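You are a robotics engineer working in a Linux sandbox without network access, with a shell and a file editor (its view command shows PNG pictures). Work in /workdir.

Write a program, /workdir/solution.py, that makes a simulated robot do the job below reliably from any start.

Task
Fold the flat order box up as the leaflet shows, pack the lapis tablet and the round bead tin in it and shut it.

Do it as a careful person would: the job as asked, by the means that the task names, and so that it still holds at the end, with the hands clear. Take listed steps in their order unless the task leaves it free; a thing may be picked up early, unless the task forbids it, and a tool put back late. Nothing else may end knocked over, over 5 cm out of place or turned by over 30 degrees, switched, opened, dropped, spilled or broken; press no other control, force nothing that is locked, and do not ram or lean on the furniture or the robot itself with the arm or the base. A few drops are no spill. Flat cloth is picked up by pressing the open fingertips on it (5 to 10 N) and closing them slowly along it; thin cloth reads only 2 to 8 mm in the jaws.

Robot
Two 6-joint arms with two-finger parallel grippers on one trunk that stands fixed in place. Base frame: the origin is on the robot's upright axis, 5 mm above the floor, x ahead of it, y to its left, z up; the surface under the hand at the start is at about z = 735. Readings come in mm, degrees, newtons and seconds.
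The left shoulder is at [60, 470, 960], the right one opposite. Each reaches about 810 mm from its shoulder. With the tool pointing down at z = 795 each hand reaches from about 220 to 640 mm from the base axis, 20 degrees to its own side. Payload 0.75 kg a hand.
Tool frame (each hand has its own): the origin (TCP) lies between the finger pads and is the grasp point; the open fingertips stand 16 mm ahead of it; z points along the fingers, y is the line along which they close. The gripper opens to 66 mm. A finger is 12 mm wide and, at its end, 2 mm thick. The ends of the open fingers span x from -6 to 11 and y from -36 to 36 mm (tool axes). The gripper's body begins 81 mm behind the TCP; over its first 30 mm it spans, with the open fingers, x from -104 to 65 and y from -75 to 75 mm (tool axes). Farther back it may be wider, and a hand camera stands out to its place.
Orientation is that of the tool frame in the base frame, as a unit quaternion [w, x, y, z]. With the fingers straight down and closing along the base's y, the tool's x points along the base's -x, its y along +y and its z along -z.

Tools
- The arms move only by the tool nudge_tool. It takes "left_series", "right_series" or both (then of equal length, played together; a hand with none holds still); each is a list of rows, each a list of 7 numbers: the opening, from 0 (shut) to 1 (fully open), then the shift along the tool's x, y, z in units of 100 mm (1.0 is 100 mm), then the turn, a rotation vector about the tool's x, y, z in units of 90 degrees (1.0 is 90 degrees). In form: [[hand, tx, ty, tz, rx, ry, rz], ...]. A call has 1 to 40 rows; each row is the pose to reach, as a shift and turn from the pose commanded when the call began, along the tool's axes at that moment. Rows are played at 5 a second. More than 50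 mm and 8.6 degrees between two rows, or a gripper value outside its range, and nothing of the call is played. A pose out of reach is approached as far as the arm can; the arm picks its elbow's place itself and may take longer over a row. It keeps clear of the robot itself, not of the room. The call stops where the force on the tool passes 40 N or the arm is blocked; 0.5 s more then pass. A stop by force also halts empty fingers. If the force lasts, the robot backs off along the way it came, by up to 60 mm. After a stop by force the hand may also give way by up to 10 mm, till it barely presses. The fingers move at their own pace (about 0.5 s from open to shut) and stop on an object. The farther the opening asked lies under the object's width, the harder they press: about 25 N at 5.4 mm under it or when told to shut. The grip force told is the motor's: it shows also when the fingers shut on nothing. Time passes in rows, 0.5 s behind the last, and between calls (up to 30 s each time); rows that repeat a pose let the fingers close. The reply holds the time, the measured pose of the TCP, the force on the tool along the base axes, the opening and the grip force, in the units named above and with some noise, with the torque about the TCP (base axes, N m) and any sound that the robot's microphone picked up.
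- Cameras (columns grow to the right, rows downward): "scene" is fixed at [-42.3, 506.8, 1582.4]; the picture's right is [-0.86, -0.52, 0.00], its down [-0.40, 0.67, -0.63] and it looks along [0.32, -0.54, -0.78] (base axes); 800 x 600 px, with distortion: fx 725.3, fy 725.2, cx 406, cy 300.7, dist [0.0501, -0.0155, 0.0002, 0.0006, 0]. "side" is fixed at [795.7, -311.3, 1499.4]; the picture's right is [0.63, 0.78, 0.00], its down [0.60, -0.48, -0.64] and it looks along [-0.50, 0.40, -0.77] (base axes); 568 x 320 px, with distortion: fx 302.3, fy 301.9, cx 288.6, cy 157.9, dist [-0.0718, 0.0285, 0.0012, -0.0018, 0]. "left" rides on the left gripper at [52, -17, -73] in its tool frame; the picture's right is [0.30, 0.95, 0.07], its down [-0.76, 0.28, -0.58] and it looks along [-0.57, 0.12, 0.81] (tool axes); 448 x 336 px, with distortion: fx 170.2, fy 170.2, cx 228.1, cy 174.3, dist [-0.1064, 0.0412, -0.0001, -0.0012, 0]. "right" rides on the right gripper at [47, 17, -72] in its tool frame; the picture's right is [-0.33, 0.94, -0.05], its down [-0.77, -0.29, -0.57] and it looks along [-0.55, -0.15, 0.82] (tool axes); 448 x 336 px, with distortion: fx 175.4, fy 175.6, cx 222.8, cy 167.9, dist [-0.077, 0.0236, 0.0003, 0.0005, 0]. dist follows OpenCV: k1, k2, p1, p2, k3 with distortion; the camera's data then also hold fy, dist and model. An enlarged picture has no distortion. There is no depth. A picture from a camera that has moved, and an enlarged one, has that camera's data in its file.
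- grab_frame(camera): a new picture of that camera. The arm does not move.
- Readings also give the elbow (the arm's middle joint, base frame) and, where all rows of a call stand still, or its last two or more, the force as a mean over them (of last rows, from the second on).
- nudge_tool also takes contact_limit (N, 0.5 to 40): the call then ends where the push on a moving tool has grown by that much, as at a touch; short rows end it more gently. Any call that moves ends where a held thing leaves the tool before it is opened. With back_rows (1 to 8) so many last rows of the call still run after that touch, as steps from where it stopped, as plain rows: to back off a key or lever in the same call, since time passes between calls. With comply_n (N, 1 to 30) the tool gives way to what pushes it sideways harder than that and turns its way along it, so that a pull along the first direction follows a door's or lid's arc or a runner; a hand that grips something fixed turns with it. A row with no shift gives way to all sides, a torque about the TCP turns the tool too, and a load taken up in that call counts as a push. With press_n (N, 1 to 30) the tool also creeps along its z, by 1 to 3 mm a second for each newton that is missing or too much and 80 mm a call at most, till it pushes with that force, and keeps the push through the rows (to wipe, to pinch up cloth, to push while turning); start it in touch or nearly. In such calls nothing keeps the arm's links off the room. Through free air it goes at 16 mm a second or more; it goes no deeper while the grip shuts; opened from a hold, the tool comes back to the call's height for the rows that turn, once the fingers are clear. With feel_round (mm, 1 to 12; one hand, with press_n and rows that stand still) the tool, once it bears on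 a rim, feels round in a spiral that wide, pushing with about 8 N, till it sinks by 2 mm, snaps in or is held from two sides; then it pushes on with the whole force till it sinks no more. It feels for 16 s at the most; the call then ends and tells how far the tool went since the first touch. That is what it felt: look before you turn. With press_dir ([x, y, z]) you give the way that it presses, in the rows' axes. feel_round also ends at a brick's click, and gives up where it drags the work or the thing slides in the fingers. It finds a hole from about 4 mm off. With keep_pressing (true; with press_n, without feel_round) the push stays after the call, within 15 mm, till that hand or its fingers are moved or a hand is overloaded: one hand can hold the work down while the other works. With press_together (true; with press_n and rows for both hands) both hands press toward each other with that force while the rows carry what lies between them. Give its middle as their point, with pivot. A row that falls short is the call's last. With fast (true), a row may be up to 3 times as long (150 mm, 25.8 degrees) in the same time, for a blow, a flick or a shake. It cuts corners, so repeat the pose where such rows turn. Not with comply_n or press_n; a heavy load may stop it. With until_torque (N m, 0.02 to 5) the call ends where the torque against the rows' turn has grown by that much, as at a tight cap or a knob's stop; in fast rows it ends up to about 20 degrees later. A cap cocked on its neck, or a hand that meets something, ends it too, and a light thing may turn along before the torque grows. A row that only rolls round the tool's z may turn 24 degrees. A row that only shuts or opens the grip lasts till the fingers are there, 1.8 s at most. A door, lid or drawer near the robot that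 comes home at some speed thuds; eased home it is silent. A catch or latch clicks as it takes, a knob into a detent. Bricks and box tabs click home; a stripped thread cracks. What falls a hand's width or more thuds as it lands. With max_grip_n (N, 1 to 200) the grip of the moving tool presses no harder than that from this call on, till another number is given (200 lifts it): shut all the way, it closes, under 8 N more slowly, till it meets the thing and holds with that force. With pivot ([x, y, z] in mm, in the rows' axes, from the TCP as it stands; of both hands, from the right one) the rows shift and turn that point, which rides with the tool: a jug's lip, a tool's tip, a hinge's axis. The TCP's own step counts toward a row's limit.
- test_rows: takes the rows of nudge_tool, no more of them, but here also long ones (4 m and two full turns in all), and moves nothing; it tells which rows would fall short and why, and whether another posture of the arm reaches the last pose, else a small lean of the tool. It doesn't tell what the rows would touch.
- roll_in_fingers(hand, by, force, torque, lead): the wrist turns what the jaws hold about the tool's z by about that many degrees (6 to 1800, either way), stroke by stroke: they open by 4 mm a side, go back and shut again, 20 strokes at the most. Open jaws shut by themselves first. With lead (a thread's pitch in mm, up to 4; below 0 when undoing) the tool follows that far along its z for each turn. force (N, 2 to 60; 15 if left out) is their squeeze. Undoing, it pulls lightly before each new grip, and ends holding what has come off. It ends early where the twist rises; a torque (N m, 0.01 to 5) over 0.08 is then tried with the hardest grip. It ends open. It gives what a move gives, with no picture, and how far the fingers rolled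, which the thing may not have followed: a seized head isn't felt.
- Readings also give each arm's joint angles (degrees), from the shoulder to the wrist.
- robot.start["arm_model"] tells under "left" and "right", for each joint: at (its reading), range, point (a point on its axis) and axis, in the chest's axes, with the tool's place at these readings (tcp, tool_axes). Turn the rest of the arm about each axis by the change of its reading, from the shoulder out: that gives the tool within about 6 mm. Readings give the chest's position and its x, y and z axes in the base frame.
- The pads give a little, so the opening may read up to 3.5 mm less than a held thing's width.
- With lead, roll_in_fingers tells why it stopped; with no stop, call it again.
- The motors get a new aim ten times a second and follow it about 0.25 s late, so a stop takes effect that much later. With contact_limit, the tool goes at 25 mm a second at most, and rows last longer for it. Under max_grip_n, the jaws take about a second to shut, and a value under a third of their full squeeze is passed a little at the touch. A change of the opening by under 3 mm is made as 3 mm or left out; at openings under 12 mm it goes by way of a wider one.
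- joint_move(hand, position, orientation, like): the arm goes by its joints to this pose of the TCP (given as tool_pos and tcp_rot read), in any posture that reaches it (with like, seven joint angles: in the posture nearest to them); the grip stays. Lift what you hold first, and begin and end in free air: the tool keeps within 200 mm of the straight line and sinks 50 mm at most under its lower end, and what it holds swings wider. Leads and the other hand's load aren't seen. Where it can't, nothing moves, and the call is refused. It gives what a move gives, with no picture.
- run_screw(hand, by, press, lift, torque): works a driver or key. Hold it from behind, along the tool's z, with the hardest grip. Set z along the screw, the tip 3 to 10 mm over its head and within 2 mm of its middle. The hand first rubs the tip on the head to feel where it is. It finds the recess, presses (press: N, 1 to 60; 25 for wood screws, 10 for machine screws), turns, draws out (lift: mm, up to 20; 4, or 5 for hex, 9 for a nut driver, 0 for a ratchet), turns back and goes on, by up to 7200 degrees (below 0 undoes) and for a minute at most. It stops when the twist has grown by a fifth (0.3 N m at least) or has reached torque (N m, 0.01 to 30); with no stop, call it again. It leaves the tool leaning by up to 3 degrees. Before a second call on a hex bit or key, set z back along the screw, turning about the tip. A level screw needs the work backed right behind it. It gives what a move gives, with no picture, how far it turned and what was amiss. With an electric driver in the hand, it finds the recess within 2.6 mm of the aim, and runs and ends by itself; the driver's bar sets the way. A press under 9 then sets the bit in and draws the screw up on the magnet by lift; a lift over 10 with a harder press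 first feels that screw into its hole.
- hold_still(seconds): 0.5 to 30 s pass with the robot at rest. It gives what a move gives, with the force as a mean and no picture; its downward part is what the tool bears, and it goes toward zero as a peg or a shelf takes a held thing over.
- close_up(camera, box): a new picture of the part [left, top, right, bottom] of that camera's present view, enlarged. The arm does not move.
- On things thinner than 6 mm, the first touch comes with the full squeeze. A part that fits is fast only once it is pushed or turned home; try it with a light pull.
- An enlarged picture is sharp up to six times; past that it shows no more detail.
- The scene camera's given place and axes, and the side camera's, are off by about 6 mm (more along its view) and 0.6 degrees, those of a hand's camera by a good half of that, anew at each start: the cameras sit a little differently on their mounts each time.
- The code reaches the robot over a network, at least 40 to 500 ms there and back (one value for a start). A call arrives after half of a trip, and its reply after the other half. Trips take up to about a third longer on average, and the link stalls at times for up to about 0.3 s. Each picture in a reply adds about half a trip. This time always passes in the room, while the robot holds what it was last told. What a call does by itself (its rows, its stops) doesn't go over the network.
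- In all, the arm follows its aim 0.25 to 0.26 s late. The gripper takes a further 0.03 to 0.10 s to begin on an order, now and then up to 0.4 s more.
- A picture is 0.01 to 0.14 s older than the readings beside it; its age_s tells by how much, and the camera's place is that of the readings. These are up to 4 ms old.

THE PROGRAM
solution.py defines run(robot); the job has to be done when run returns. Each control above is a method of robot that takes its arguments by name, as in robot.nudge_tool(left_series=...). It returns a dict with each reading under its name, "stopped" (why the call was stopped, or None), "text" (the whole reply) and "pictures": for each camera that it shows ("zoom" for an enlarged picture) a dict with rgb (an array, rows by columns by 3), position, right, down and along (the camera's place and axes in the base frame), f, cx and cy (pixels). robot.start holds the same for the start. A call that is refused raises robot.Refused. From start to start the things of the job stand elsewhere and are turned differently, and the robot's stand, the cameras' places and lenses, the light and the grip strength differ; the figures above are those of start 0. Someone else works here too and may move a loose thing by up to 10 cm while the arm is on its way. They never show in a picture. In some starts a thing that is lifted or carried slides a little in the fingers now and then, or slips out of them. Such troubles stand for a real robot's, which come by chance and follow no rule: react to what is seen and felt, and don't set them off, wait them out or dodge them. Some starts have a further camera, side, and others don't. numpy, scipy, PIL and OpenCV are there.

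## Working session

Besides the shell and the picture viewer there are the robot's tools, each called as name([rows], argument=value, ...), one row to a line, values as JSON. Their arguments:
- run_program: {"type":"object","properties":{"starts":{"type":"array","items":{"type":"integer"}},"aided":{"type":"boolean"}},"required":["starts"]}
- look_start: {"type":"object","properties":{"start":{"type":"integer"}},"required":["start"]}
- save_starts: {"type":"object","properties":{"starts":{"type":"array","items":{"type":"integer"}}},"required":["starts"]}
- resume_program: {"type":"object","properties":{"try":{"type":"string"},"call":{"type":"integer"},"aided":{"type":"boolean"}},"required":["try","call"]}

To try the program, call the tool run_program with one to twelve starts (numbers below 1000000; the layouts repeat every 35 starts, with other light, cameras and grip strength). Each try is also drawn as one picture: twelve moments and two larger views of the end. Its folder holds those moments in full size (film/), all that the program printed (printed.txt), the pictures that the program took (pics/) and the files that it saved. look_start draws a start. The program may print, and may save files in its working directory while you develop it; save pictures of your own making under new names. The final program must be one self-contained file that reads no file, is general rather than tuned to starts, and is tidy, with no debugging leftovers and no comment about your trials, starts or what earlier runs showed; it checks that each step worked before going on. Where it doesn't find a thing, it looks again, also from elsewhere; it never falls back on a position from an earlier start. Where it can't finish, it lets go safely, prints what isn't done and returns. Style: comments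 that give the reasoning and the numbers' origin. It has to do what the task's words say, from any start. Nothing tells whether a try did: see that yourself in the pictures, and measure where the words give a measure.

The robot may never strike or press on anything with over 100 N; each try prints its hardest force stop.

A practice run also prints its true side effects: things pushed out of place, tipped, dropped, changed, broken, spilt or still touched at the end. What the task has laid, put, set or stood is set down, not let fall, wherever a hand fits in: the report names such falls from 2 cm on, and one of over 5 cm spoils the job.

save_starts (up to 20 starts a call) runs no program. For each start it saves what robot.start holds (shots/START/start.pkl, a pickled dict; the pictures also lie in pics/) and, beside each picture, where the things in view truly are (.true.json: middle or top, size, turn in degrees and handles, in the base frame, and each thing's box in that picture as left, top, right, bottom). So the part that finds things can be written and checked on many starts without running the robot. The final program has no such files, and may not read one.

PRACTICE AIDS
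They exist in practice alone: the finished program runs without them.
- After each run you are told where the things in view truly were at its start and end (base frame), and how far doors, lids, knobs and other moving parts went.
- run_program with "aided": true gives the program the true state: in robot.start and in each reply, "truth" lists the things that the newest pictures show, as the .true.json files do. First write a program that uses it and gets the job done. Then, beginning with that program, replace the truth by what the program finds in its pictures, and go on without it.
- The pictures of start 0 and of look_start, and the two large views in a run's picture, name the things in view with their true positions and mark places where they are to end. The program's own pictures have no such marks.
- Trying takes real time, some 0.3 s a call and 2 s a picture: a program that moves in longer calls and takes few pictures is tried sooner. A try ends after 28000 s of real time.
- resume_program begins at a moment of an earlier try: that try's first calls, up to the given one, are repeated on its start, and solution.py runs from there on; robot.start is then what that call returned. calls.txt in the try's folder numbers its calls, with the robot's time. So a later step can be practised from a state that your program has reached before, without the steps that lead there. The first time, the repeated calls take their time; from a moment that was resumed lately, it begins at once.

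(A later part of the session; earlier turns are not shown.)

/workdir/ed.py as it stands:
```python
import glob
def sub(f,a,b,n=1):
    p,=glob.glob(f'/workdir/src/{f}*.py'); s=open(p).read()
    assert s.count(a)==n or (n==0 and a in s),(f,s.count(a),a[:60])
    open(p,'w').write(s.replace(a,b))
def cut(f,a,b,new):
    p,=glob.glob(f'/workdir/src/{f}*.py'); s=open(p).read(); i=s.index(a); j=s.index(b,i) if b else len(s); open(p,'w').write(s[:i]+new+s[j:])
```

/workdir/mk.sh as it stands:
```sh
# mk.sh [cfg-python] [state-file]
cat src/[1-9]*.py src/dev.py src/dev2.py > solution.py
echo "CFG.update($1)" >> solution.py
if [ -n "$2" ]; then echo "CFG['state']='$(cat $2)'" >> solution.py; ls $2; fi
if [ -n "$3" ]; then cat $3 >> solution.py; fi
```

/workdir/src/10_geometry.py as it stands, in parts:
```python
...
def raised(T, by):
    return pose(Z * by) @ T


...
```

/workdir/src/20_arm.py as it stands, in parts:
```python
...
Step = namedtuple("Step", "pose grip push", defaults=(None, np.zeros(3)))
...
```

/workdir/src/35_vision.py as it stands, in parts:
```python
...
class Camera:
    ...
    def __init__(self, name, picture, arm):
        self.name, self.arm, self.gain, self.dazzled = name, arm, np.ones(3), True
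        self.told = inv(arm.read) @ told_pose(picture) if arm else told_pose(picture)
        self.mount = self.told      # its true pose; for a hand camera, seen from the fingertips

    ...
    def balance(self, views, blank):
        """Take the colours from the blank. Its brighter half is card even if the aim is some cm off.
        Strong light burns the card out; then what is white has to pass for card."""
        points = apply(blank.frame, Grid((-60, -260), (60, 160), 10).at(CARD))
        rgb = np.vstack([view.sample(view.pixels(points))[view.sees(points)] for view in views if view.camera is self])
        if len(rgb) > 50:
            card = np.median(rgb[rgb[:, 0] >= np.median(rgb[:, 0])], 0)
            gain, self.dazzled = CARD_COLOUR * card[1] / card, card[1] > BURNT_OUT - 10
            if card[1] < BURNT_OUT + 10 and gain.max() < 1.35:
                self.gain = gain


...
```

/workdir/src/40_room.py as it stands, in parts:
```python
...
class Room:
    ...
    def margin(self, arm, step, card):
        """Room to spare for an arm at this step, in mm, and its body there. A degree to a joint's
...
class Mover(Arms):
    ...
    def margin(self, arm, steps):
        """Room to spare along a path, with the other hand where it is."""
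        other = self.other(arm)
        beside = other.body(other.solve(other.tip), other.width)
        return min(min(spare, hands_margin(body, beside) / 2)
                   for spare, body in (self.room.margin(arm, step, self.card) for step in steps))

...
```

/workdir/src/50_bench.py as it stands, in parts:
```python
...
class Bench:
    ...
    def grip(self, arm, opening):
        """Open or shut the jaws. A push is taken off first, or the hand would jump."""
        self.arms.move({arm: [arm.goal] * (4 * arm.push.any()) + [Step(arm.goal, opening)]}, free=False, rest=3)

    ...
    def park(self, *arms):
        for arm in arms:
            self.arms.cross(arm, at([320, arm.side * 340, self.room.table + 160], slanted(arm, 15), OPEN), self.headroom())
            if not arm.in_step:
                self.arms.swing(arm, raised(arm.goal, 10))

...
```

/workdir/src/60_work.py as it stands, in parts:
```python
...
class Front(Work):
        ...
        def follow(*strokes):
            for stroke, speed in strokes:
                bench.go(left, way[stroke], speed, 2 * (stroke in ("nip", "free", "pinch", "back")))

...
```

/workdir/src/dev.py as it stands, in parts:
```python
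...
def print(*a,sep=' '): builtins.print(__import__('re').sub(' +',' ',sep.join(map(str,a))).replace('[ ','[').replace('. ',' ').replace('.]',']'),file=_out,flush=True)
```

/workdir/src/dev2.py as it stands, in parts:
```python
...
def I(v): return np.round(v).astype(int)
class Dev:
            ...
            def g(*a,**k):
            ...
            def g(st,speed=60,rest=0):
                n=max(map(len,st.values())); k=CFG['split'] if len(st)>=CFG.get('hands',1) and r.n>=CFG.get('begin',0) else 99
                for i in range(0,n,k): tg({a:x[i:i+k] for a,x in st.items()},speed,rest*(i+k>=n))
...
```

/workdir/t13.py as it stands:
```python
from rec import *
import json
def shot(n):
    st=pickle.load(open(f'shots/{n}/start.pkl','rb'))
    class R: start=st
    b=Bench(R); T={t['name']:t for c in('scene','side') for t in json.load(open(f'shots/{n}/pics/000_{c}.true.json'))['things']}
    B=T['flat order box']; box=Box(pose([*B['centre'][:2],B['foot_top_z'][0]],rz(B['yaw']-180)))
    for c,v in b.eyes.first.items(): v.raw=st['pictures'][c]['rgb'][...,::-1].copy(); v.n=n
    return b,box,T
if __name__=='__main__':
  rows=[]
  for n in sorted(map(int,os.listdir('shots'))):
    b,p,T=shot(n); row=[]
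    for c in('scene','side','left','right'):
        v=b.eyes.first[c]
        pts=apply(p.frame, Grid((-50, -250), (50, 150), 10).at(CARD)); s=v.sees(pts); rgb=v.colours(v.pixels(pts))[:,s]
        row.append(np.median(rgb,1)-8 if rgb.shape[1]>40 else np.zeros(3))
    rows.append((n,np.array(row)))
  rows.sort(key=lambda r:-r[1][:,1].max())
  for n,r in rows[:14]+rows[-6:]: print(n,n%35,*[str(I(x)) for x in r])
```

View /workdir/tmp/m.jpg

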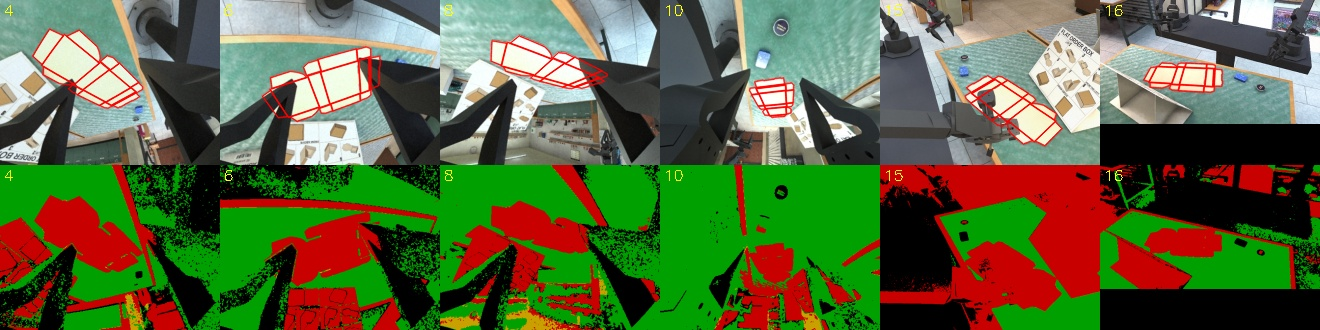

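```bash
cd /workdir && cat src/60_work.py src/70_job.py
```

```text
# ---------------------------------------------------------------- the leaflet's steps


class Work:
    """One step of the job. `home` is where the box best stands for it (x, y, turn), by the arms'
    reach; `result` the creases it changes, which may fall `short` by so many degrees; `footing`
    the points that need the table under them."""

    result, short, footing = {}, 8, []

    def __init__(self, bench):
        self.bench, self.left, self.right = bench, bench.left, bench.right
        self.arm = self.right

    def scenes(self, box):
        raise NotImplementedError

    def do(self):
        raise NotImplementedError

    def check(self, *arms):
        """Look, also with these arms' cameras, whether the step is done."""
        self.bench.look(*arms, shapes=any_of({self.name: range(0, 111, 10)}))
        angle, = self.bench.measure(any_of({self.name: np.arange(-3, 120, 1.5)}), *arms)
        return angle > self.result[self.name] - self.short


class Fold(Work):
    """Stand up a side, a wing or the flap: the left hand pins the card, a finger of the right one
    rubs the edge up off the table, gets under it and pushes it over. Card keeps about 0.55 of a
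    fold beyond the first 10 degrees, and 0.65 if it is held there for some seconds."""

    def __init__(self, bench, name, home, along, spots, peak, dwell, rest, brace=0, effort=1):
        super().__init__(bench)
        self.name, self.home, self.result = name, home, {name: rest}
        self.along, self.peak, self.dwell, self.effort = along, peak, dwell, effort
        self.panel = panel = PANELS[name]
        self.length = (panel.outline @ panel.out[:2]).max() - panel.hinge @ panel.out
        self.footing = [self.point(self.length + 8, 0)[:2], spots[0]]
        self.scene = {self.right: [self.strokes(lean, tilt) for tilt in (15, 8) for lean in (27, 18, 10, 0)],
                      self.left: pins(self.left, spots, brace)}

    def point(self, out, up):
        return self.panel.hinge + self.along * abs(np.cross(Z, self.panel.out)) + out * self.panel.out + up * Z

    def strokes(self, lean, tilt):
        out, length = self.panel.out, self.length
        # Tilted outward, the outer finger's pad is a ramp for the card's edge.
        axes = about(np.cross(Z, out), tilt) @ slanted(self.right, lean, 0, 90 * out[1])

        def step(x, z, push=0, down=0, grip=OPEN):
            return at(self.point(x, z + 4.85 * sin(lean)), axes, grip, np.sign(axes[:, 1] @ out), -push * out - down * Z)

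        def arc(a, depth, push):
            """The fingertip `depth` below the edge of the panel at `a` degrees."""
            b = max(a, 70)
            return step(length * cos(a) + 1.5 * sin(a) - depth * cos(b), 1.5 + length * sin(a) - 1.5 * cos(a) - depth * sin(b),
                        push * sin(b), -push * cos(b), OPEN - a / 3)

        return dict(hover=[step(length + 7, 8)],
                    land=[step(length + 7, 3), step(length + 7, -1, 0, 4), step(length - 2, -1, 3, 4), step(length, 0, 20, 4)],
                    rub=[step(length * cos(a), length * sin(a), 20) for a in (9, 18, 27)],
                    leave=[step(length + 3, length * sin(20)), step(length + 10, 10)],
                    under=[step(length + 6, 1), step(length - 2, 1), step(length - 2, 1, 8), arc(20, 10, 8), arc(35, 13, 8)],
                    over=[arc(a, 12, 12) for a in np.linspace(50, self.peak, 7)],
                    back=[arc(a, 10, 0) for a in np.linspace(self.peak, self.peak / 2, 4)] + [step(length / 2, 65, 0, 0, 50)])

    def scenes(self, box):
        return [self.scene]

    def do(self):
        bench, arm, name = self.bench, self.arm, self.name
        way, pin = bench.ways(self.scene)
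        bench.pin(self.left, pin)
        if self.panel.parent == "lid":
            bench.expect({"floor": bench.box.angles["back wall"], "lid": 0})
        bench.approach(arm, *way["hover"])
        if bench.box.angles[name] < 20:
            effort, self.effort = self.effort, .85 * self.effort    # gentler next time, if this stops a hand
            bench.go(arm, [step._replace(push=effort * step.push) for step in way["land"] + way["rub"]], 15)
            self.effort = 1.15 * effort                             # harder, if it has not done
            bench.go(arm, way["leave"])
        bench.expect(self.result)
        bench.go(arm, way["under"], 30)
        bench.go(arm, way["over"], rest=5 * self.dwell)
        bench.go(arm, way["back"], 80)


class Ear(Work):
    """Turn an ear in. One finger sweeps it inside, the other follows from outside, and the jaws
    squeeze it back against its side, from where it springs to about a right angle."""

    home, short = (415, 10, 0), 12

    def __init__(self, bench, k, end, squeeze, dwell, rest):
        super().__init__(bench)
        self.name, self.k, self.squeeze, self.dwell = f"{SIDES[k]} {end} ear", k, squeeze, dwell
        self.result = {self.name: rest}
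        self.arm, self.holder = (self.left, self.right) if end == "front" else (self.right, self.left)
        self.pins = pins(self.holder, [(0, -self.arm.side * y) for y in (38, 15)])

    def strokes(self, side, lean, tilt):
        k, e = self.k, self.arm.side

        def step(a, z, grip, finger):
            hinge = SIDE_X + 24 * cos(side)
            return at([k * (hinge - 38 * sin(a)), e * (EAR_Y + 3 + 38 * cos(a)), z], slanted(self.arm, lean, k * tilt),
                      grip, finger * k * e)

        return dict(hover=[step(-25, 16, 45, 1)],
                    sweep=[step(a, 16, 45, 1) for a in range(0, 81, 20)],
                    change=[step(50, 16, 45, 1), step(20, 16, 45, 1), step(20, 60, 45, 1), step(10, 60, 20, -1), step(10, 30, 20, -1)],
                    follow=[step(a, 30, 38 * sin(a) + np.interp(a, (90, 130), (14, 2)), -1) for a in range(30, 136, 15)],
                    squeeze=[step(180, 30, self.squeeze, 1)] * (1 + 5 * self.dwell),
                    back=[step(180, 30, 32, 1), step(180, 65, 32, 1)])

    def scenes(self, box):
        side = box.angles[SIDES[self.k] + " side"]
        return [{self.arm: [self.strokes(side, lean, tilt) for tilt in (4, 0) for lean in (20, 12, 28)], self.holder: self.pins}]

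    def do(self):
        bench, arm = self.bench, self.arm
        way, pin = bench.ways(*self.scenes(bench.box))
        bench.pin(self.holder, pin)
        hover, *strokes = way.values()
        bench.approach(arm, *hover)
        bench.expect(self.result)
        for stroke in strokes:
            bench.go(arm, stroke)


class Front(Work):
    """Raise the front wall, roll the inner wall over the ears and press its tabs into their slots."""

    name, home, footing = "front wall", Ear.home, [(45, 165)]
    result = {"front wall": 90, "wall top": 80, "inner wall": 100, **{f"{side} {part}": 90 for side in SIDES.values() for part in ("side", "front ear")}}
    sprung = {"front wall": 52, "wall top": 52, "inner wall": 50}       # rolled, but not held by the tabs

    def strokes(self):
        def step(y, z, lean, grip, finger, push=(0, 0)):
            return at([45, y, z], aim([0, -sin(lean), -cos(lean)], Y), grip, finger, [0, -push[0], -push[1]])

        def arc(a, r, grip=60, finger=1):
            return step(FRONT_Y + r * cos(a), 2 + r * sin(a), 45, grip, finger)

        def astride(y, z, lean, push=(0, 0)):
            return step(y, z, lean, (79 - y) / cos(lean), -1, push)

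        return dict(
            hover=[arc(1, 114)], under=[arc(0, 86)],
            lift=[arc(20, 65), arc(50, 44), arc(75, 38), arc(90, 38)],
            change=[arc(60, 40), arc(30, 60), arc(30, 125), arc(25, 100, 0, -1)],
            stand=[arc(a, 84, 0, -1) for a in (40, 60, 75)] + [astride(78, 88, 45, (3, 0))],
            roll=[astride(64, 86, 41, (4, 2)), astride(49, 78, 35, (3, 3)), astride(39, 66, 28, (0, 4)), astride(34, 52, 22, (0, 4))],
            down=[astride(34, 38, 12, (0, 4)), astride(34, 24, 0, (0, 5)), astride(35, 7, 0, (0, 4))],
            nip=[astride(63, 6, 0)], free=[step(96, 9, 0, OPEN, 1)],
            rise=[step(100, 36, 15, OPEN, 1), step(98, 38, 32, OPEN, 1)], beyond=[step(122, 26, 48, OPEN, 1)],
            again=[step(80, 38, 32, OPEN, 1), astride(38, 64, 30)],
            wipe=[astride(37, 41, 14, (0, 2)), astride(43, 27, 3, (0, 3)), astride(52, 16, 0, (0, 3))],
            pinch=[astride(63, 16, 0), step(73, 16, 0, 7, 0)],
            back=[step(96, 16, 0, OPEN, 1)])

    def scenes(self, box):
        way = self.strokes()
        presses = [dict(hover=[at([-90, 40, 75], axes, 0)], press=[at([-62, 70.5, 61], axes, 0), at([-62, 70.5, 52], axes, 0)])
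                   for lean in (10, 15, 20) for tilt in (-12, -18) for axes in [slanted(self.right, lean, tilt)]]
        return [{self.left: [way]}, {self.right: [dict(hover=[side_pinch(self.right, box, 1, -25, 35)])]},
                {self.right: presses, self.left: [dict(pinch=way["pinch"] + way["back"])]}]

    def do(self):
        bench, left, right = self.bench, self.left, self.right
        (way,), (hold,), (ridge, _) = map(bench.ways, self.scenes(bench.box))

        def follow(*strokes):
            for stroke, speed in strokes:
                bench.go(left, way[stroke], speed, 2 * (stroke in ("nip", "free", "pinch", "back")))

        angles = bench.box.angles
        rolled = angles["front wall"] >= 20 and angles["wall top"] + angles["inner wall"] > 45
        if angles["front wall"] < 20:
            slip_under(bench, left, way, *hold["hover"], 20)
            follow(("lift", 60), ("change", 100))
        else:
            hold_down(bench, right, *hold["hover"])
            bench.approach(left, way["beyond" if rolled else "change"][-1])
        bench.expect({"front wall": 50})
        if not rolled:
            follow(("stand", 60), ("roll", 60), ("down", 60), ("nip", 20), ("free", 60), ("rise", 80))
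        bench.expect(self.sprung)
        # The tabs clear the floor only while the wall's top slopes up, which it does the more the
        # oftener the inner crease has been bent. If they jam, the jaws stay 15 mm or more apart.
        for left_over in reversed(range(4)):
            follow(("again", 80), ("wipe", 50), ("pinch", 15))
            if left.width < 13 or not left_over:
                break
            follow(("back", 60), ("rise", 80))
        bench.grip(right, 30)
        bench.expect(self.result)
        bench.approach(right, *ridge["hover"])
        bench.go(right, ridge["press"], 50)
        for force in (25, 40, 50, 50, 55):
            bench.go(right, [ridge["press"][-1]._replace(push=-force * Z)], 40, 5)
            if bench.arms.clicks:
                break
        follow(("back", 60))
        if bench.arms.clicks:       # free of the pinch, the tabs go fully home
            bench.go(right, [ridge["press"][-1]._replace(push=-max(force, 48) * Z)], 40, 10)
        bench.go(right, ridge["press"][::-1] + ridge["hover"])
        bench.park(right, left)

    def check(self, *arms):
        bench = self.bench
        if bench.box.angles["inner wall"] > 75 and not bench.arms.clicks:
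            bench.expect(self.sprung)
        bench.look(*arms, shapes=any_of({"front wall": range(0, 101, 10), "wall top": (0, 52, 80), "inner wall": (0, 50, 100)}))
        latched = bench.arms.clicks and bench.box.angles["front wall"] > 75
        bench.expect(self.result if latched else {})
        return latched


def hold_down(bench, arm, pinch):
    """Hold the box by a side."""
    bench.approach(arm, pinch)
    bench.grip(arm, 0)
    bench.go(arm, [Step(pinch.pose, 0, -30 * Z)])


def slip_under(bench, arm, way, pinch, height):
    """Put a fingertip under a flat panel while the other hand raises the box by a side. That hand
    then goes on holding the box down."""
    other = bench.arms.other(arm)
    bench.approach(other, pinch)
    bench.grip(other, 0)
    bench.approach(arm, *way["hover"])
    held = Step(inv(bench.box.frame) @ other.goal, 0)
    bench.go(other, [above(held, height)])
    bench.go(arm, way["under"], 40)
    bench.go(other, [held, held._replace(push=-30 * Z)])


def behind(x, a, r, lean=45, grip=OPEN):
    """A step for the right hand's lower finger, on an arc about the back wall's crease."""
    return at([x, BACK_Y - r * cos(a), 2 + r * sin(a)], aim([0, sin(lean), -cos(lean)], Y), grip, -1)


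def rising(x, length):
    return [behind(x, a, length - depth, lean) for a, depth, lean in
            ((15, 14, 55), (30, 14, 60), (45, 20, 60), (60, 28, 58), (75, 32, 54), (90, 34, 50))]


class Back(Work):
    """Crease the back wall by raising it, then lay it down again: the wings and the flap can only
    be folded with the lid on the table."""

    name, home, footing = "back wall", (405, 112, 0), [(0, -300)]
    result, creased = {"back wall": 9, "lid": 0}, False

    def scenes(self, box):
        def arc(*place):
            return behind(0, *place)

        way = dict(hover=[arc(.5, 243)], under=[arc(0, 218)], lift=rising(0, 230),
                   change=[arc(70, 200), arc(50, 208), arc(32, 220), arc(30, 290, 40), arc(45, 280, 30, 0),
                           arc(60, 262, 25, 0), arc(70, 245, 20, 0), arc(70, 200, 15, 0)],
                   lay=[arc(a, 170, 15, 0) for a in (60, 45, 30, 15, 1)], back=[arc(25, 170, 15, 0)])
        # Leaning less, the left hand would be in the lid's way.
        return [{self.right: [way]}, {self.left: [dict(hover=[side_pinch(self.left, box, k, -15, 37)]) for k in SIDES]}]

    def do(self):
        bench, arm = self.bench, self.right
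        (way,), (hold,) = map(bench.ways, self.scenes(bench.box))
        if bench.box.angles[self.name] < 20:
            slip_under(bench, arm, way, *hold["hover"], 38)
            bench.expect({self.name: 32})
            bench.go(arm, way["lift"], 100)
            bench.go(arm, way["change"], 150)
        else:
            hold_down(bench, self.left, *hold["hover"])
            bench.approach(arm, way["change"][-1])
        self.creased |= bench.measure(any_of({self.name: range(2, 70, 6), "lid": (0, 35)}), arm)[0] > 19
        bench.go(arm, way["lay"], 80, 2)
        bench.go(arm, way["back"], 100)
        bench.grip(self.left, 30)
        bench.expect(self.result)

    def check(self, *arms):
        self.bench.look(*arms, shapes=any_of({self.name: range(2, 70, 7)}))
        return self.creased and self.bench.box.angles[self.name] < 20


def on_lid(a, x, depth, along):
    """A point told from the lid's crease, with the lid `a` degrees past upright."""
    return [x, BACK_Y + along * sin(a) + depth * cos(a), WALL + CARD / 2 + along * cos(a) - depth * sin(a)]


class Shut(Work):
    """Close the lid. Nothing latches it: it stays down by the wings, which spring out against the
    sides. So both hands squeeze them in well before they reach the sides' edges, at 38 degrees.
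    They bear on the wings' edges; on their slanted faces they would only push the lid away."""

    name, home = "lid", (372, 82, 16)
    turned = (45, 60, 76, 92)       # the wings' angles on the way in; the push adds 8 degrees

    def right_strokes(self, steepest):
        def astride(a, wing, out=0, along=97, push=0):
            """One fingertip on the lid, the other finger across the near wing's edge. As the wing
            turns, the hand rolls about that finger's border, so that the edge need not slide."""
            x, depth = WING_X + 40 * cos(wing) + 3 + out, 45 * sin(wing)
            border = 22 + a / 5     # its slope against the lid
            roll = about([0, sin(a - border), cos(a - border)], -np.degrees(np.arcsin((depth + 2) / OPEN / cos(border))))
            axes = roll @ slanted(self.right, max(45 - a, np.interp(wing, (0, 90), (27, steepest))))
            return at(on_lid(a, -x, depth, along), axes, OPEN, 1, push * (cos(a) * Y - sin(a) * Z))

        def level(a, push=0):
            return astride(a, -2, -50, 112, push)

        # A finger that slides up the lid while it presses shoves the box, so it eases off for that.
        return dict(hover=[behind(-55, 2, 205)], under=[behind(-55, 2, 178)], lift=rising(-55, 191),
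                    lean=[astride(3, 0, 12, 112), astride(20, 8, -12), astride(42, 8, -12, 101)],
                    ready=[astride(18, 8, -5), astride(18, 28, 5)], squeeze=[astride(18, wing) for wing in self.turned],
                    enter=[astride(a, 92, push=6) for a in (36, 52)],
                    free=[astride(54, 92, 18, push=6), astride(53, 12, -16, 77)],
                    ease=[level(54)], poise=[level(63, 4)], tuck=[level(72, 6), level(80, 6)],
                    press=[level(91, 6)], back=[level(80), level(65)])

    def left_strokes(self):
        def on_wing(a, wing, out=0):
            """The flank of the shut fingers across the far wing's edge, overhanging it by 10 degrees."""
            axes = about([0, sin(18), cos(18)], 10) @ about([0, 1, -1], 23) @ slanted(self.left, 45)
            return at(on_lid(a, WING_X + 40 * cos(wing) + 5 + out, 40 * sin(wing) - 10 + a / 10, 80), axes, 0)

        def before(x, y, z, lean=35, push=0):
            return at([x, y, z], slanted(self.left, lean, 6), 0, 0, -push * Z)

        around = [before(40, 100, 70, 40), before(118, 90, 80, 45)]
        return dict(hover=[before(0, 73, 63)], press=[before(0, 73, 54), before(0, 73, 54, push=25)],
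                    change=[before(0, 73, 54), before(10, 95, 68), *around, on_wing(42, 45, 15)],
                    ready=[on_wing(18, 45, 12)] * 2, squeeze=[on_wing(18, wing) for wing in self.turned],
                    enter=[on_wing(a, 92) for a in (36, 52)], free=[on_wing(54, 92, out) for out in (25, 45)],
                    away=around[::-1], horn=[before(40, 74, 64), before(40, 63, 57)], back=[before(40, 80, 64), around[0]])

    def scenes(self, box):
        return [{self.right: [self.right_strokes(steepest) for steepest in (10, 18)]}, {self.left: [self.left_strokes()]}]

    def squeeze(self, push, guide, force):
        """Bring the lid down to where the sides hold the wings; says whether both went in."""
        bench, left, right = self.bench, self.left, self.right
        for stroke, shares in (("ready", (0, 0)), ("squeeze", (0, .4, .75, 1)), ("enter", (1, 1)), ("free", (0, 0))):
            bench.together({arm: [step._replace(push=step.push - arm.side * share * force * X) for step, share in zip(way[stroke], shares)]
                            for arm, way in ((left, guide), (right, push))}, 35)
        bench.expect({"back wall": 88, "lid": 57, "near wing": 88, "far wing": 88})
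        bench.look(left, right, shapes=any_of({"lid": (45, 51, 57), "near wing": (40, 88), "far wing": (40, 88)}))
        return bench.measure(any_of({"near wing": (40, 88), "far wing": (40, 88)}), left, right) == [88, 88]

    def bear_down(self, stroke):
        """The wings' friction holds the soft arm back: push on until the fingertip has arrived."""
        right, last = self.right, stroke[-1]
        self.bench.go(right, stroke, 35)
        for _ in range(4):
            short = unit(right.push) @ (right.goal - right.tip)[:3, 3]
            if short < 3.5:
                break
            last = last._replace(push=last.push + min(short / 2, 4) * unit(last.push))
            self.bench.go(right, [last])

    def do(self):
        bench, left, right = self.bench, self.left, self.right
        (push,), (guide,) = map(bench.ways, self.scenes(bench.box))
        if bench.box.angles["flap"] < 70:
            raise Trouble("the flap has gone outside the front wall")
        if bench.box.angles["lid"] < 45:
            bench.pin(left, guide)
            bench.approach(right, *push["hover"])
            bench.expect({"back wall": 55, "lid": 30})
            for stroke, speed in (("under", 40), ("lift", 90), ("lean", 85)):
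                bench.go(right, push[stroke], speed)
            bench.go(left, guide["change"], 100)
            if not any(self.squeeze(push, guide, force) for force in (8, 13)):
                raise Trouble("the wings do not go in")
            bench.go(right, push["ease"])
            bench.go(left, guide["away"], 90)
        else:
            bench.approach(right, *push["ease"])
            bench.approach(left, guide["away"][-1])
        if bench.box.angles["lid"] < 62:
            self.bear_down(push["poise"])
            bench.expect({"lid": 66})
            bench.look(left, right)
        bench.go(left, guide["horn"])
        self.bear_down(push["tuck"])
        bench.go(left, guide["back"])
        self.bear_down(push["press"])
        bench.go(right, push["press"], rest=25)
        bench.go(right, push["back"])
        bench.expect({"back wall": 90, "lid": 90, "flap": 88})
        bench.park(right)

    def check(self, *arms):
        sprung = any_of({"back wall": range(10, 85, 9), "lid": range(0, 40, 9), "near wing": [50], "far wing": [52], "flap": [88]})
        caught = {"back wall": [89], "near wing": [88], "far wing": [88]}
        self.bench.overlook()
        self.bench.look(self.left, self.right, shapes=sprung + any_of({**caught, "lid": range(48, 91, 3), "flap": [88]})
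                        + any_of({**caught, "lid": (84, 90), "flap": range(-70, 70, 25)}))
        back, lid, flap = (self.bench.box.angles[name] for name in ("back wall", "lid", "flap"))
        return back > 83 and back + lid > 174 and flap > 70


class Pack(Work):
    """Lay both items on the floor of the box, at the place where it will be shut."""

    name, home = "packing", Shut.home
    seats = {"tablet": pose([-28, -5, CARD], rz(90)), "tin": pose([36, -5, CARD])}

    def scenes(self, box):
        """Those of shutting, where the hands must also reach a box that has been turned a little."""
        return [{arm: [dict(way, turned=[placed(pose(axes=rz(-6)), step) for step in way["ready"]]) for way in ways]}
                for scene in Shut(self.bench).scenes(box) for arm, ways in scene.items()]

    def packed(self, name):
        item = self.bench.items[name] or self.bench.seek(name)
        return abs(between(self.bench.box.frame, item.frame)[:2]).max() < 60

    def do(self):
        for name, seat in self.seats.items():
            if not self.packed(name):
                self.bench.look()
                self.bench.carry(name, [self.bench.box.frame @ seat @ pose(axes=rz(turn)) for turn in (0, 180)])

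    def check(self, *arms):
        for name, seat in self.seats.items():
            if self.packed(name):
                self.bench.spot_near(name, apply(self.bench.box.frame, seat[:3, 3]))
        return all(map(self.packed, self.seats))


# ---------------------------------------------------------------- the job

ROOMY, ENOUGH = 11, 6       # mm to spare: asked of a new place, and of one where the box already is


def leaflet(bench):
    """The steps in the leaflet's order. Each crease is overbent so that it springs back to where
    it is needed: sides and flap to about square, the wings only half way. The back ears have to be
    past square, or the back wall jams under them; the front ones short of it, for the inner wall."""
    return [Fold(bench, "far side", None, -20, [(-15, -10)], 138, 9, 84),
            Fold(bench, "near side", Ear.home, -20, [(15, -10), (5, -10)], 138, 9, 84, -9),
            Ear(bench, -1, "back", 8, 1, 94), Ear(bench, 1, "back", 8, 1, 94),
            Ear(bench, -1, "front", 14, 0, 84), Ear(bench, 1, "front", 14, 0, 84),
            Front(bench), Back(bench),
            Fold(bench, "far wing", Back.home, -205, [(-30, -190), (-30, -175)], 100, 0, 52),
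            Fold(bench, "near wing", Back.home, -205, [(30, -190), (30, -175)], 100, 0, 52, effort=1.15),
            Fold(bench, "flap", Back.home, 0, [(0, -150)], 143, 5, 86),
            Pack(bench), Shut(bench)]


class Job:
    """Takes the box through the leaflet's steps, each at a place where the hands have room for it."""

    def __init__(self, bench):
        self.bench, self.todo, self.places = bench, leaflet(bench), {}

    def room_for(self, work, box, least):
        """Room to spare for a step with the box there, and the choices of ways; None if it is
        no more than `least`."""
        room = self.bench.room
        feet = apply(box.frame, [[x, y, 0] for x, y in [*product((-60, 60), (-60, 60)), *work.footing]])
        margin, choices = min(room.footing(feet).min(), room.from_leaflet(box.edges()).min()), []
        for scene in work.scenes(box) if margin > least else []:
            choices.append(self.bench.choose(box, scene, least))
            if not choices[-1]:
                return None
        return (min([margin] + [choice.margin for choice in choices]), choices) if choices else None

    def place_for(self, work, box):
        """The place nearest to its home where a step has room, and to which the box can be brought."""
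        turn = heading(box.frame[:, 0])
        home = np.array(work.home or [*box.frame[:2, 3], turn])
        shifts = np.array(list(product(range(-135, 136, 15), range(-400, 401, 20), range(-30, 31, 10) if work.home else [0])))
        clear = min(5, self.bench.room.from_leaflet(box.edges()).min() - 5)
        least, best = -6, None
        for x, y, turn in home + shifts[np.argsort(norm(shifts * [1, 1, 2.5], axis=1))[:700]]:
            there = box.put(pose([x, y, box.frame[2, 3]], rz(turn)))
            found = self.room_for(work, there, least)
            if found and self.bench.room.from_leaflet(box.swept(there.frame)).min() > clear:
                least, best = found[0] + 1, there
                if least > ROOMY:
                    break
        if not best:
            raise Trouble(f"there is no room on the table for the {work.name}")
        return best

    def plan(self):
        """Give each step its place. Tells how far each cell of the table is from all that is used."""
        box, used = self.bench.box, False
        for work in self.todo:
            before = box
            if not self.room_for(work, box, ROOMY if work.home else ENOUGH):
                box = self.place_for(work, box)
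            self.places[work] = box.frame
            hands = np.vstack([body for choice in self.room_for(work, box, -6)[1] for body in choice.bodies])
            low = hands[hands[:, 2] - hands[:, 3] < box.frame[2, 3] + 22, :3]
            used = used | TABLE.hull(before.swept(box.frame)) | TABLE.hull(np.vstack([box.edges(), low]))
            box = box.folded(work.result)
        return TABLE.distance(used)

    def clear_away(self, name, spare):
        """If an item lies where the box will be worked on, put it aside."""
        bench, room = self.bench, self.bench.room
        item = bench.items[name] or bench.seek(name)
        radius = norm(item.size[:2] / 2 - item.size[3]) + item.size[3]
        if lookup(spare, TABLE.index(item.frame[:3, 3])) > radius + 25:
            return
        merit = np.min([spare, room.to_edge + 25, room.to_leaflet - 20, bench.from_items(TABLE.xy, name)], 0)
        merit = np.minimum(merit, radius + 35) - norm(TABLE.xy - [400, 320], axis=-1) / 25
        for xy in TABLE.xy[::2, ::2].reshape(-1, 2)[np.argsort(-merit[::2, ::2], axis=None)]:
            if norm(xy - bench.left.shoulder[:2]) < 600:
                places = [pose([*xy, room.table], rz(turn)) for turn in (0, 30, -30, 60, -60, 90, -90)]
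                if bench.grasp(item._replace(frame=places[4]), places)[0] > ROOMY:
                    return bench.carry(name, places)
        raise Trouble(f"there is no room to put the {name} aside")

    def bring(self, work):
        """Move the box, if the step has no room where it is."""
        bench = self.bench
        first = bench.box.frame
        for _ in range(6):
            if self.room_for(work, bench.box, ENOUGH) or norm(between(bench.box.frame, self.places[work])) < 6:
                break
            (bench.shift if work.home else bench.slide)(self.places[work])
        if not work.home and norm(between(first, bench.box.frame)) > 60:
            bench.calibration.lies.append(bench.box.frame)
            if bench.calibrate():
                bench.adopt_calibration()

    def let_go(self):
        bench = self.bench
        for arm in bench.arms.both:
            if 0 < arm.width < 20 and arm.grip < arm.width - 1:
                bench.grip(arm, 30)
        bench.park(*sorted(bench.arms.both, key=lambda arm: arm.push.any()))
        bench.expect({"floor": 0})

    def finish(self, work):
        """Do a step until it is seen to be done. Before each new try, stand back and look again."""
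        for again in range(5):
            try:
                if again:
                    self.let_go()
                    if work.check(*self.bench.arms.both):
                        return
                self.bring(work)
                work.do()
                if work.check(work.arm):
                    return self.let_go()
            except Trouble as trouble:
                print(f"{work.name}: {trouble}")
        raise Trouble(f"the {work.name} does not come right")

    def do(self):
        self.bench.survey()
        spare = self.plan()
        for name in reversed(ITEMS):
            self.clear_away(name, spare)
        self.bench.park(self.bench.left)
        while self.todo:
            self.finish(self.todo[0])
            self.todo.pop(0)


def run(robot):
    job = Job(Bench(robot))
    try:
        job.do()
    except (Trouble, robot.Refused) as trouble:
        print(f"Stopped: {trouble}. Not done: {', '.join(work.name for work in job.todo)}.")
        with suppress(Trouble, robot.Refused):
            job.let_go()
```

```bash
cd /workdir && export OMP_NUM_THREADS=1 OPENBLAS_NUM_THREADS=1 && cat > t15.py <<'E'
from t13 import *
R={}
for n in sorted(map(int,os.listdir('shots'))):
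    b,p,T=shot(n)
    for c,v in b.eyes.first.items():
        v.camera.balance([v],p); g=v.camera.gain
        px=v.rgb.reshape(-1,3); px=px[px.max(1)<np.percentile(px.max(1),25)]; d=px.mean(0); d/=d[1]
        if n==84: print(c,d.round(2).tolist(),I(px.mean(0)))
        elif abs(g-1).max()>0: R.setdefault(c,[]).append(np.r_[(d*g)[::2],g[::2]])
for c,r in R.items(): print(c,len(r),np.mean(r,0).round(3).tolist(),np.std(r,0).round(3).tolist())
E
python3 t15.py
```

```text
scene [1.0099999904632568, 1.0, 1.0099999904632568] [74 74 74]
right [0.9900000095367432, 1.0, 0.9800000190734863] [52 53 52]
left [0.9599999785423279, 1.0, 0.949999988079071] [43 45 42]
side [1.0199999809265137, 1.0, 1.0499999523162842] [63 61 64]
scene 79 [1.007, 1.076, 1.021, 1.015] [0.033, 0.049, 0.055, 0.058]
right 78 [1.047, 0.989, 1.043, 1.008] [0.031, 0.038, 0.06, 0.059]
left 75 [1.057, 0.976, 1.022, 0.998] [0.028, 0.044, 0.058, 0.072]
side 79 [1.015, 1.068, 1.019, 1.007] [0.046, 0.055, 0.054, 0.061]
```

```bash
cd /workdir && export OMP_NUM_THREADS=1 OPENBLAS_NUM_THREADS=1 && cat > t15.py <<'E'
from t13 import *
R={}
for n in sorted(map(int,os.listdir('shots'))):
    b,p,T=shot(n)
    for c,v in b.eyes.first.items():
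        v.camera.balance([v],p); g=v.camera.gain
        for q in(10,25):
          px=v.raw[...,::-1].reshape(-1,3)+8.; s=px.sum(1); d=np.median((px/px[:,1:2])[s<np.percentile(s,q)],0) if q==25 else px[s<np.percentile(s,q)].mean(0); d/=d[1]
          if n==84: print(c,q,d.round(2).tolist())
          elif abs(g-1).max()>0: R.setdefault((q,c in('left','right')),[]).append((d*g)[::2])
for c,r in R.items(): print(c,len(r),np.mean(r,0).round(3).tolist(),np.std(r,0).round(3).tolist(),np.min(r,0).round(2).tolist(),np.max(r,0).round(2).tolist())
E
python3 t15.py
```

```text
scene 10 [1.06, 1.0, 0.94]
scene 25 [1.0, 1.0, 1.0]
right 10 [0.98, 1.0, 1.02]
right 25 [0.98, 1.0, 0.98]
left 10 [0.97, 1.0, 0.93]
left 25 [0.95, 1.0, 0.94]
side 10 [1.04, 1.0, 1.01]
side 25 [1.02, 1.0, 1.04]
(10, False) 158 [1.046, 1.041] [0.056, 0.059] [0.94, 0.87] [1.27, 1.19]
(25, False) 158 [1.006, 1.084] [0.03, 0.059] [0.92, 0.92] [1.08, 1.27]
(10, True) 153 [1.063, 0.985] [0.032, 0.043] [0.97, 0.87] [1.16, 1.08]
(25, True) 153 [1.057, 0.977] [0.028, 0.041] [0.98, 0.88] [1.14, 1.08]
```

```bash
cd /workdir && export OMP_NUM_THREADS=1 OPENBLAS_NUM_THREADS=1 && python3 - <<'E'
from ed import *
sub('35','''        self.name, self.arm, self.gain, self.dazzled = name, arm, np.ones(3), True
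''','''        self.name, self.arm, self.dazzled = name, arm, True
        rgb = picture["rgb"].reshape(-1, 3) + 8.
        dark = rgb[rgb.sum(1) <= np.percentile(rgb.sum(1), 25)]      # mostly the robot itself, which is grey
        self.gain = [1.03, 1, 1.02] / np.median(dark / dark[:, 1:2], 0)
''')
sub('35','and gain.max() < 1.35:','and (gain / self.gain).max() < 1.25:')
E
python3 rp.py 072_start35 072_start78 072_start84; for s in 12 37; do grep -n -B1 -A6 "meet the other" runs/072_start$s/out.txt | cut -c1-200; done; cat lg.py
```

```text
072_start35 0f0f2231141121311010 [3 2 0] -0.1 [2 4] [2 1] [([1.01, 0.99], 0), ([1.06, 1.07], 0), ([1.06, 1.14], 0), ([1.02, 0.97], 0)]
072_start78 0f0f100010 [-1 -1 -1] 0.2 [ 4 -4] [5 0] [([1.05, 1.11], 0), ([1.18, 1.08], 0), ([1.05, 1.05], 0), ([1.1, 1.1], 0)]
072_start84 0f0f01321132811230 [-2 -2  3] -0.3 [1 2] [ 2 -1] [([1.08, 1.0], 1), ([1.05, 1.04], 1), ([1.08, 1.09], 1), ([1.01, 0.98], 1)]
11- # 350 heard: click, click
12: # 353 right hand out of reach, approached as far as the arm can: row 5 (row 5: the arm would meet the other arm; short by 6.0 mm and 0.0
13-front wall: a hand was stopped
14: # 354 left hand out of reach, approached as far as the arm can: row 1 (row 1: the arm would meet the other arm; short by 12.0 mm and 1.0
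15-front wall: the left hand has no way through
16- # 356 stopped in row 5 (left hand): the force on the tool passed its limit at 40 N (the readings are from after the stop); the commanded
17-front wall: the left hand met something on its way
18-364 F: Rs90 Ls90 Rf90 Lf90 F89 T93 I86 e3
19-398 Bk: Bk9 Lid-3 m32/30,0/0 e3
20-445 Lw: Lid0 Lw52 to[404 111]-1 m57/52 
10- # 393 heard: click, click
11: # 396 right hand out of reach, approached as far as the arm can: row 5 (row 5: the arm would meet the other arm; short by 4.0 mm and 0.0
12-front wall: a hand was stopped
13: # 397 left hand out of reach, approached as far as the arm can: row 1 (row 1: the arm would meet the other arm; short by 13.0 mm and 1.0
14-front wall: the left hand has no way through
15-407 F: Rs90 Ls90 Lf90 F89 T93 I86 to[413 10]0 
16-440 Bk: Bk9 Lid-3 m32/30,0/0 
17-489 Lw: Lid0 Lw51 to[405 111]-0 m56/51 
18-518 Rw: Rw46 m48/46 e3
19-553 Fl: Bk13 Fl88 m90/88 e4
import pickle,sys,glob,numpy as np
d=sorted(glob.glob('runs/'+sys.argv[1]+'*'))[-1]
for e in pickle.load(open(d+'/log.pkl','rb')):
    if int(sys.argv[2])<=e['n']<=int(sys.argv[3]) and 'left_tool_pos' in e: print(e['n'],round(e['time_s']),*[f"{h[0]}{np.round(e[h+'_tool_pos']).astype(int).tolist()}F{np.round(e[h+'_wrist_force']).astype(int).tolist()}w{e[h+'_grip_width']:.0f}".replace(' ','') for h in('left','right') if len(sys.argv)<5 or h[0] in sys.argv[4]])
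```

```bash
cd /workdir && export OMP_NUM_THREADS=1 OPENBLAS_NUM_THREADS=1 && python3 - <<'E'
from ed import *
sub('60','''        follow(("back", 60))
        if bench.arms.clicks:       # free of the pinch, the tabs go fully home
''','''        if bench.arms.clicks:       # free of the pinch, the tabs go fully home
            bench.grip(left, 40)
''')
sub('60','''        bench.park(right, left)

    def check''','''        bench.park(right)
        follow(("back", 60))
        bench.park(left)

    def check''')
sub('70','effort=1.15','effort=1.3')
sub('70','''        bench = self.bench
        for arm in bench.arms.both:
            if 0 <''','''        """Open any pinch and stand back: first the hand with more room above it, a pinning one last."""
        def turn(arm):
            return arm.push.any(), -bench.arms.margin(arm, [Step(raised(arm.goal, up), arm.grip) for up in (20, 40, 60)])

        bench = self.bench
        for arm in bench.arms.both:
            if 0 <''')
sub('70','key=lambda arm: arm.push.any()))','key=turn))')
E
bash mk.sh "fix=0" && python3 dry.py 12 2>&1 | tail -4 | cut -c1-200
```

```text
pictures 234
42 survey: True1f0f321340022101021  | 101 Ls: m88  | 143 Rs: to[413 9]0 m88  | 171 Rb: m90  | 198 Lb: m90  | 225 Rf: m80  | 252 Lf: m86  | 302 F:  | 330 Bk: m26,0  | 370 Lw: to[403 111]0 m57  | 402 Rw
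```

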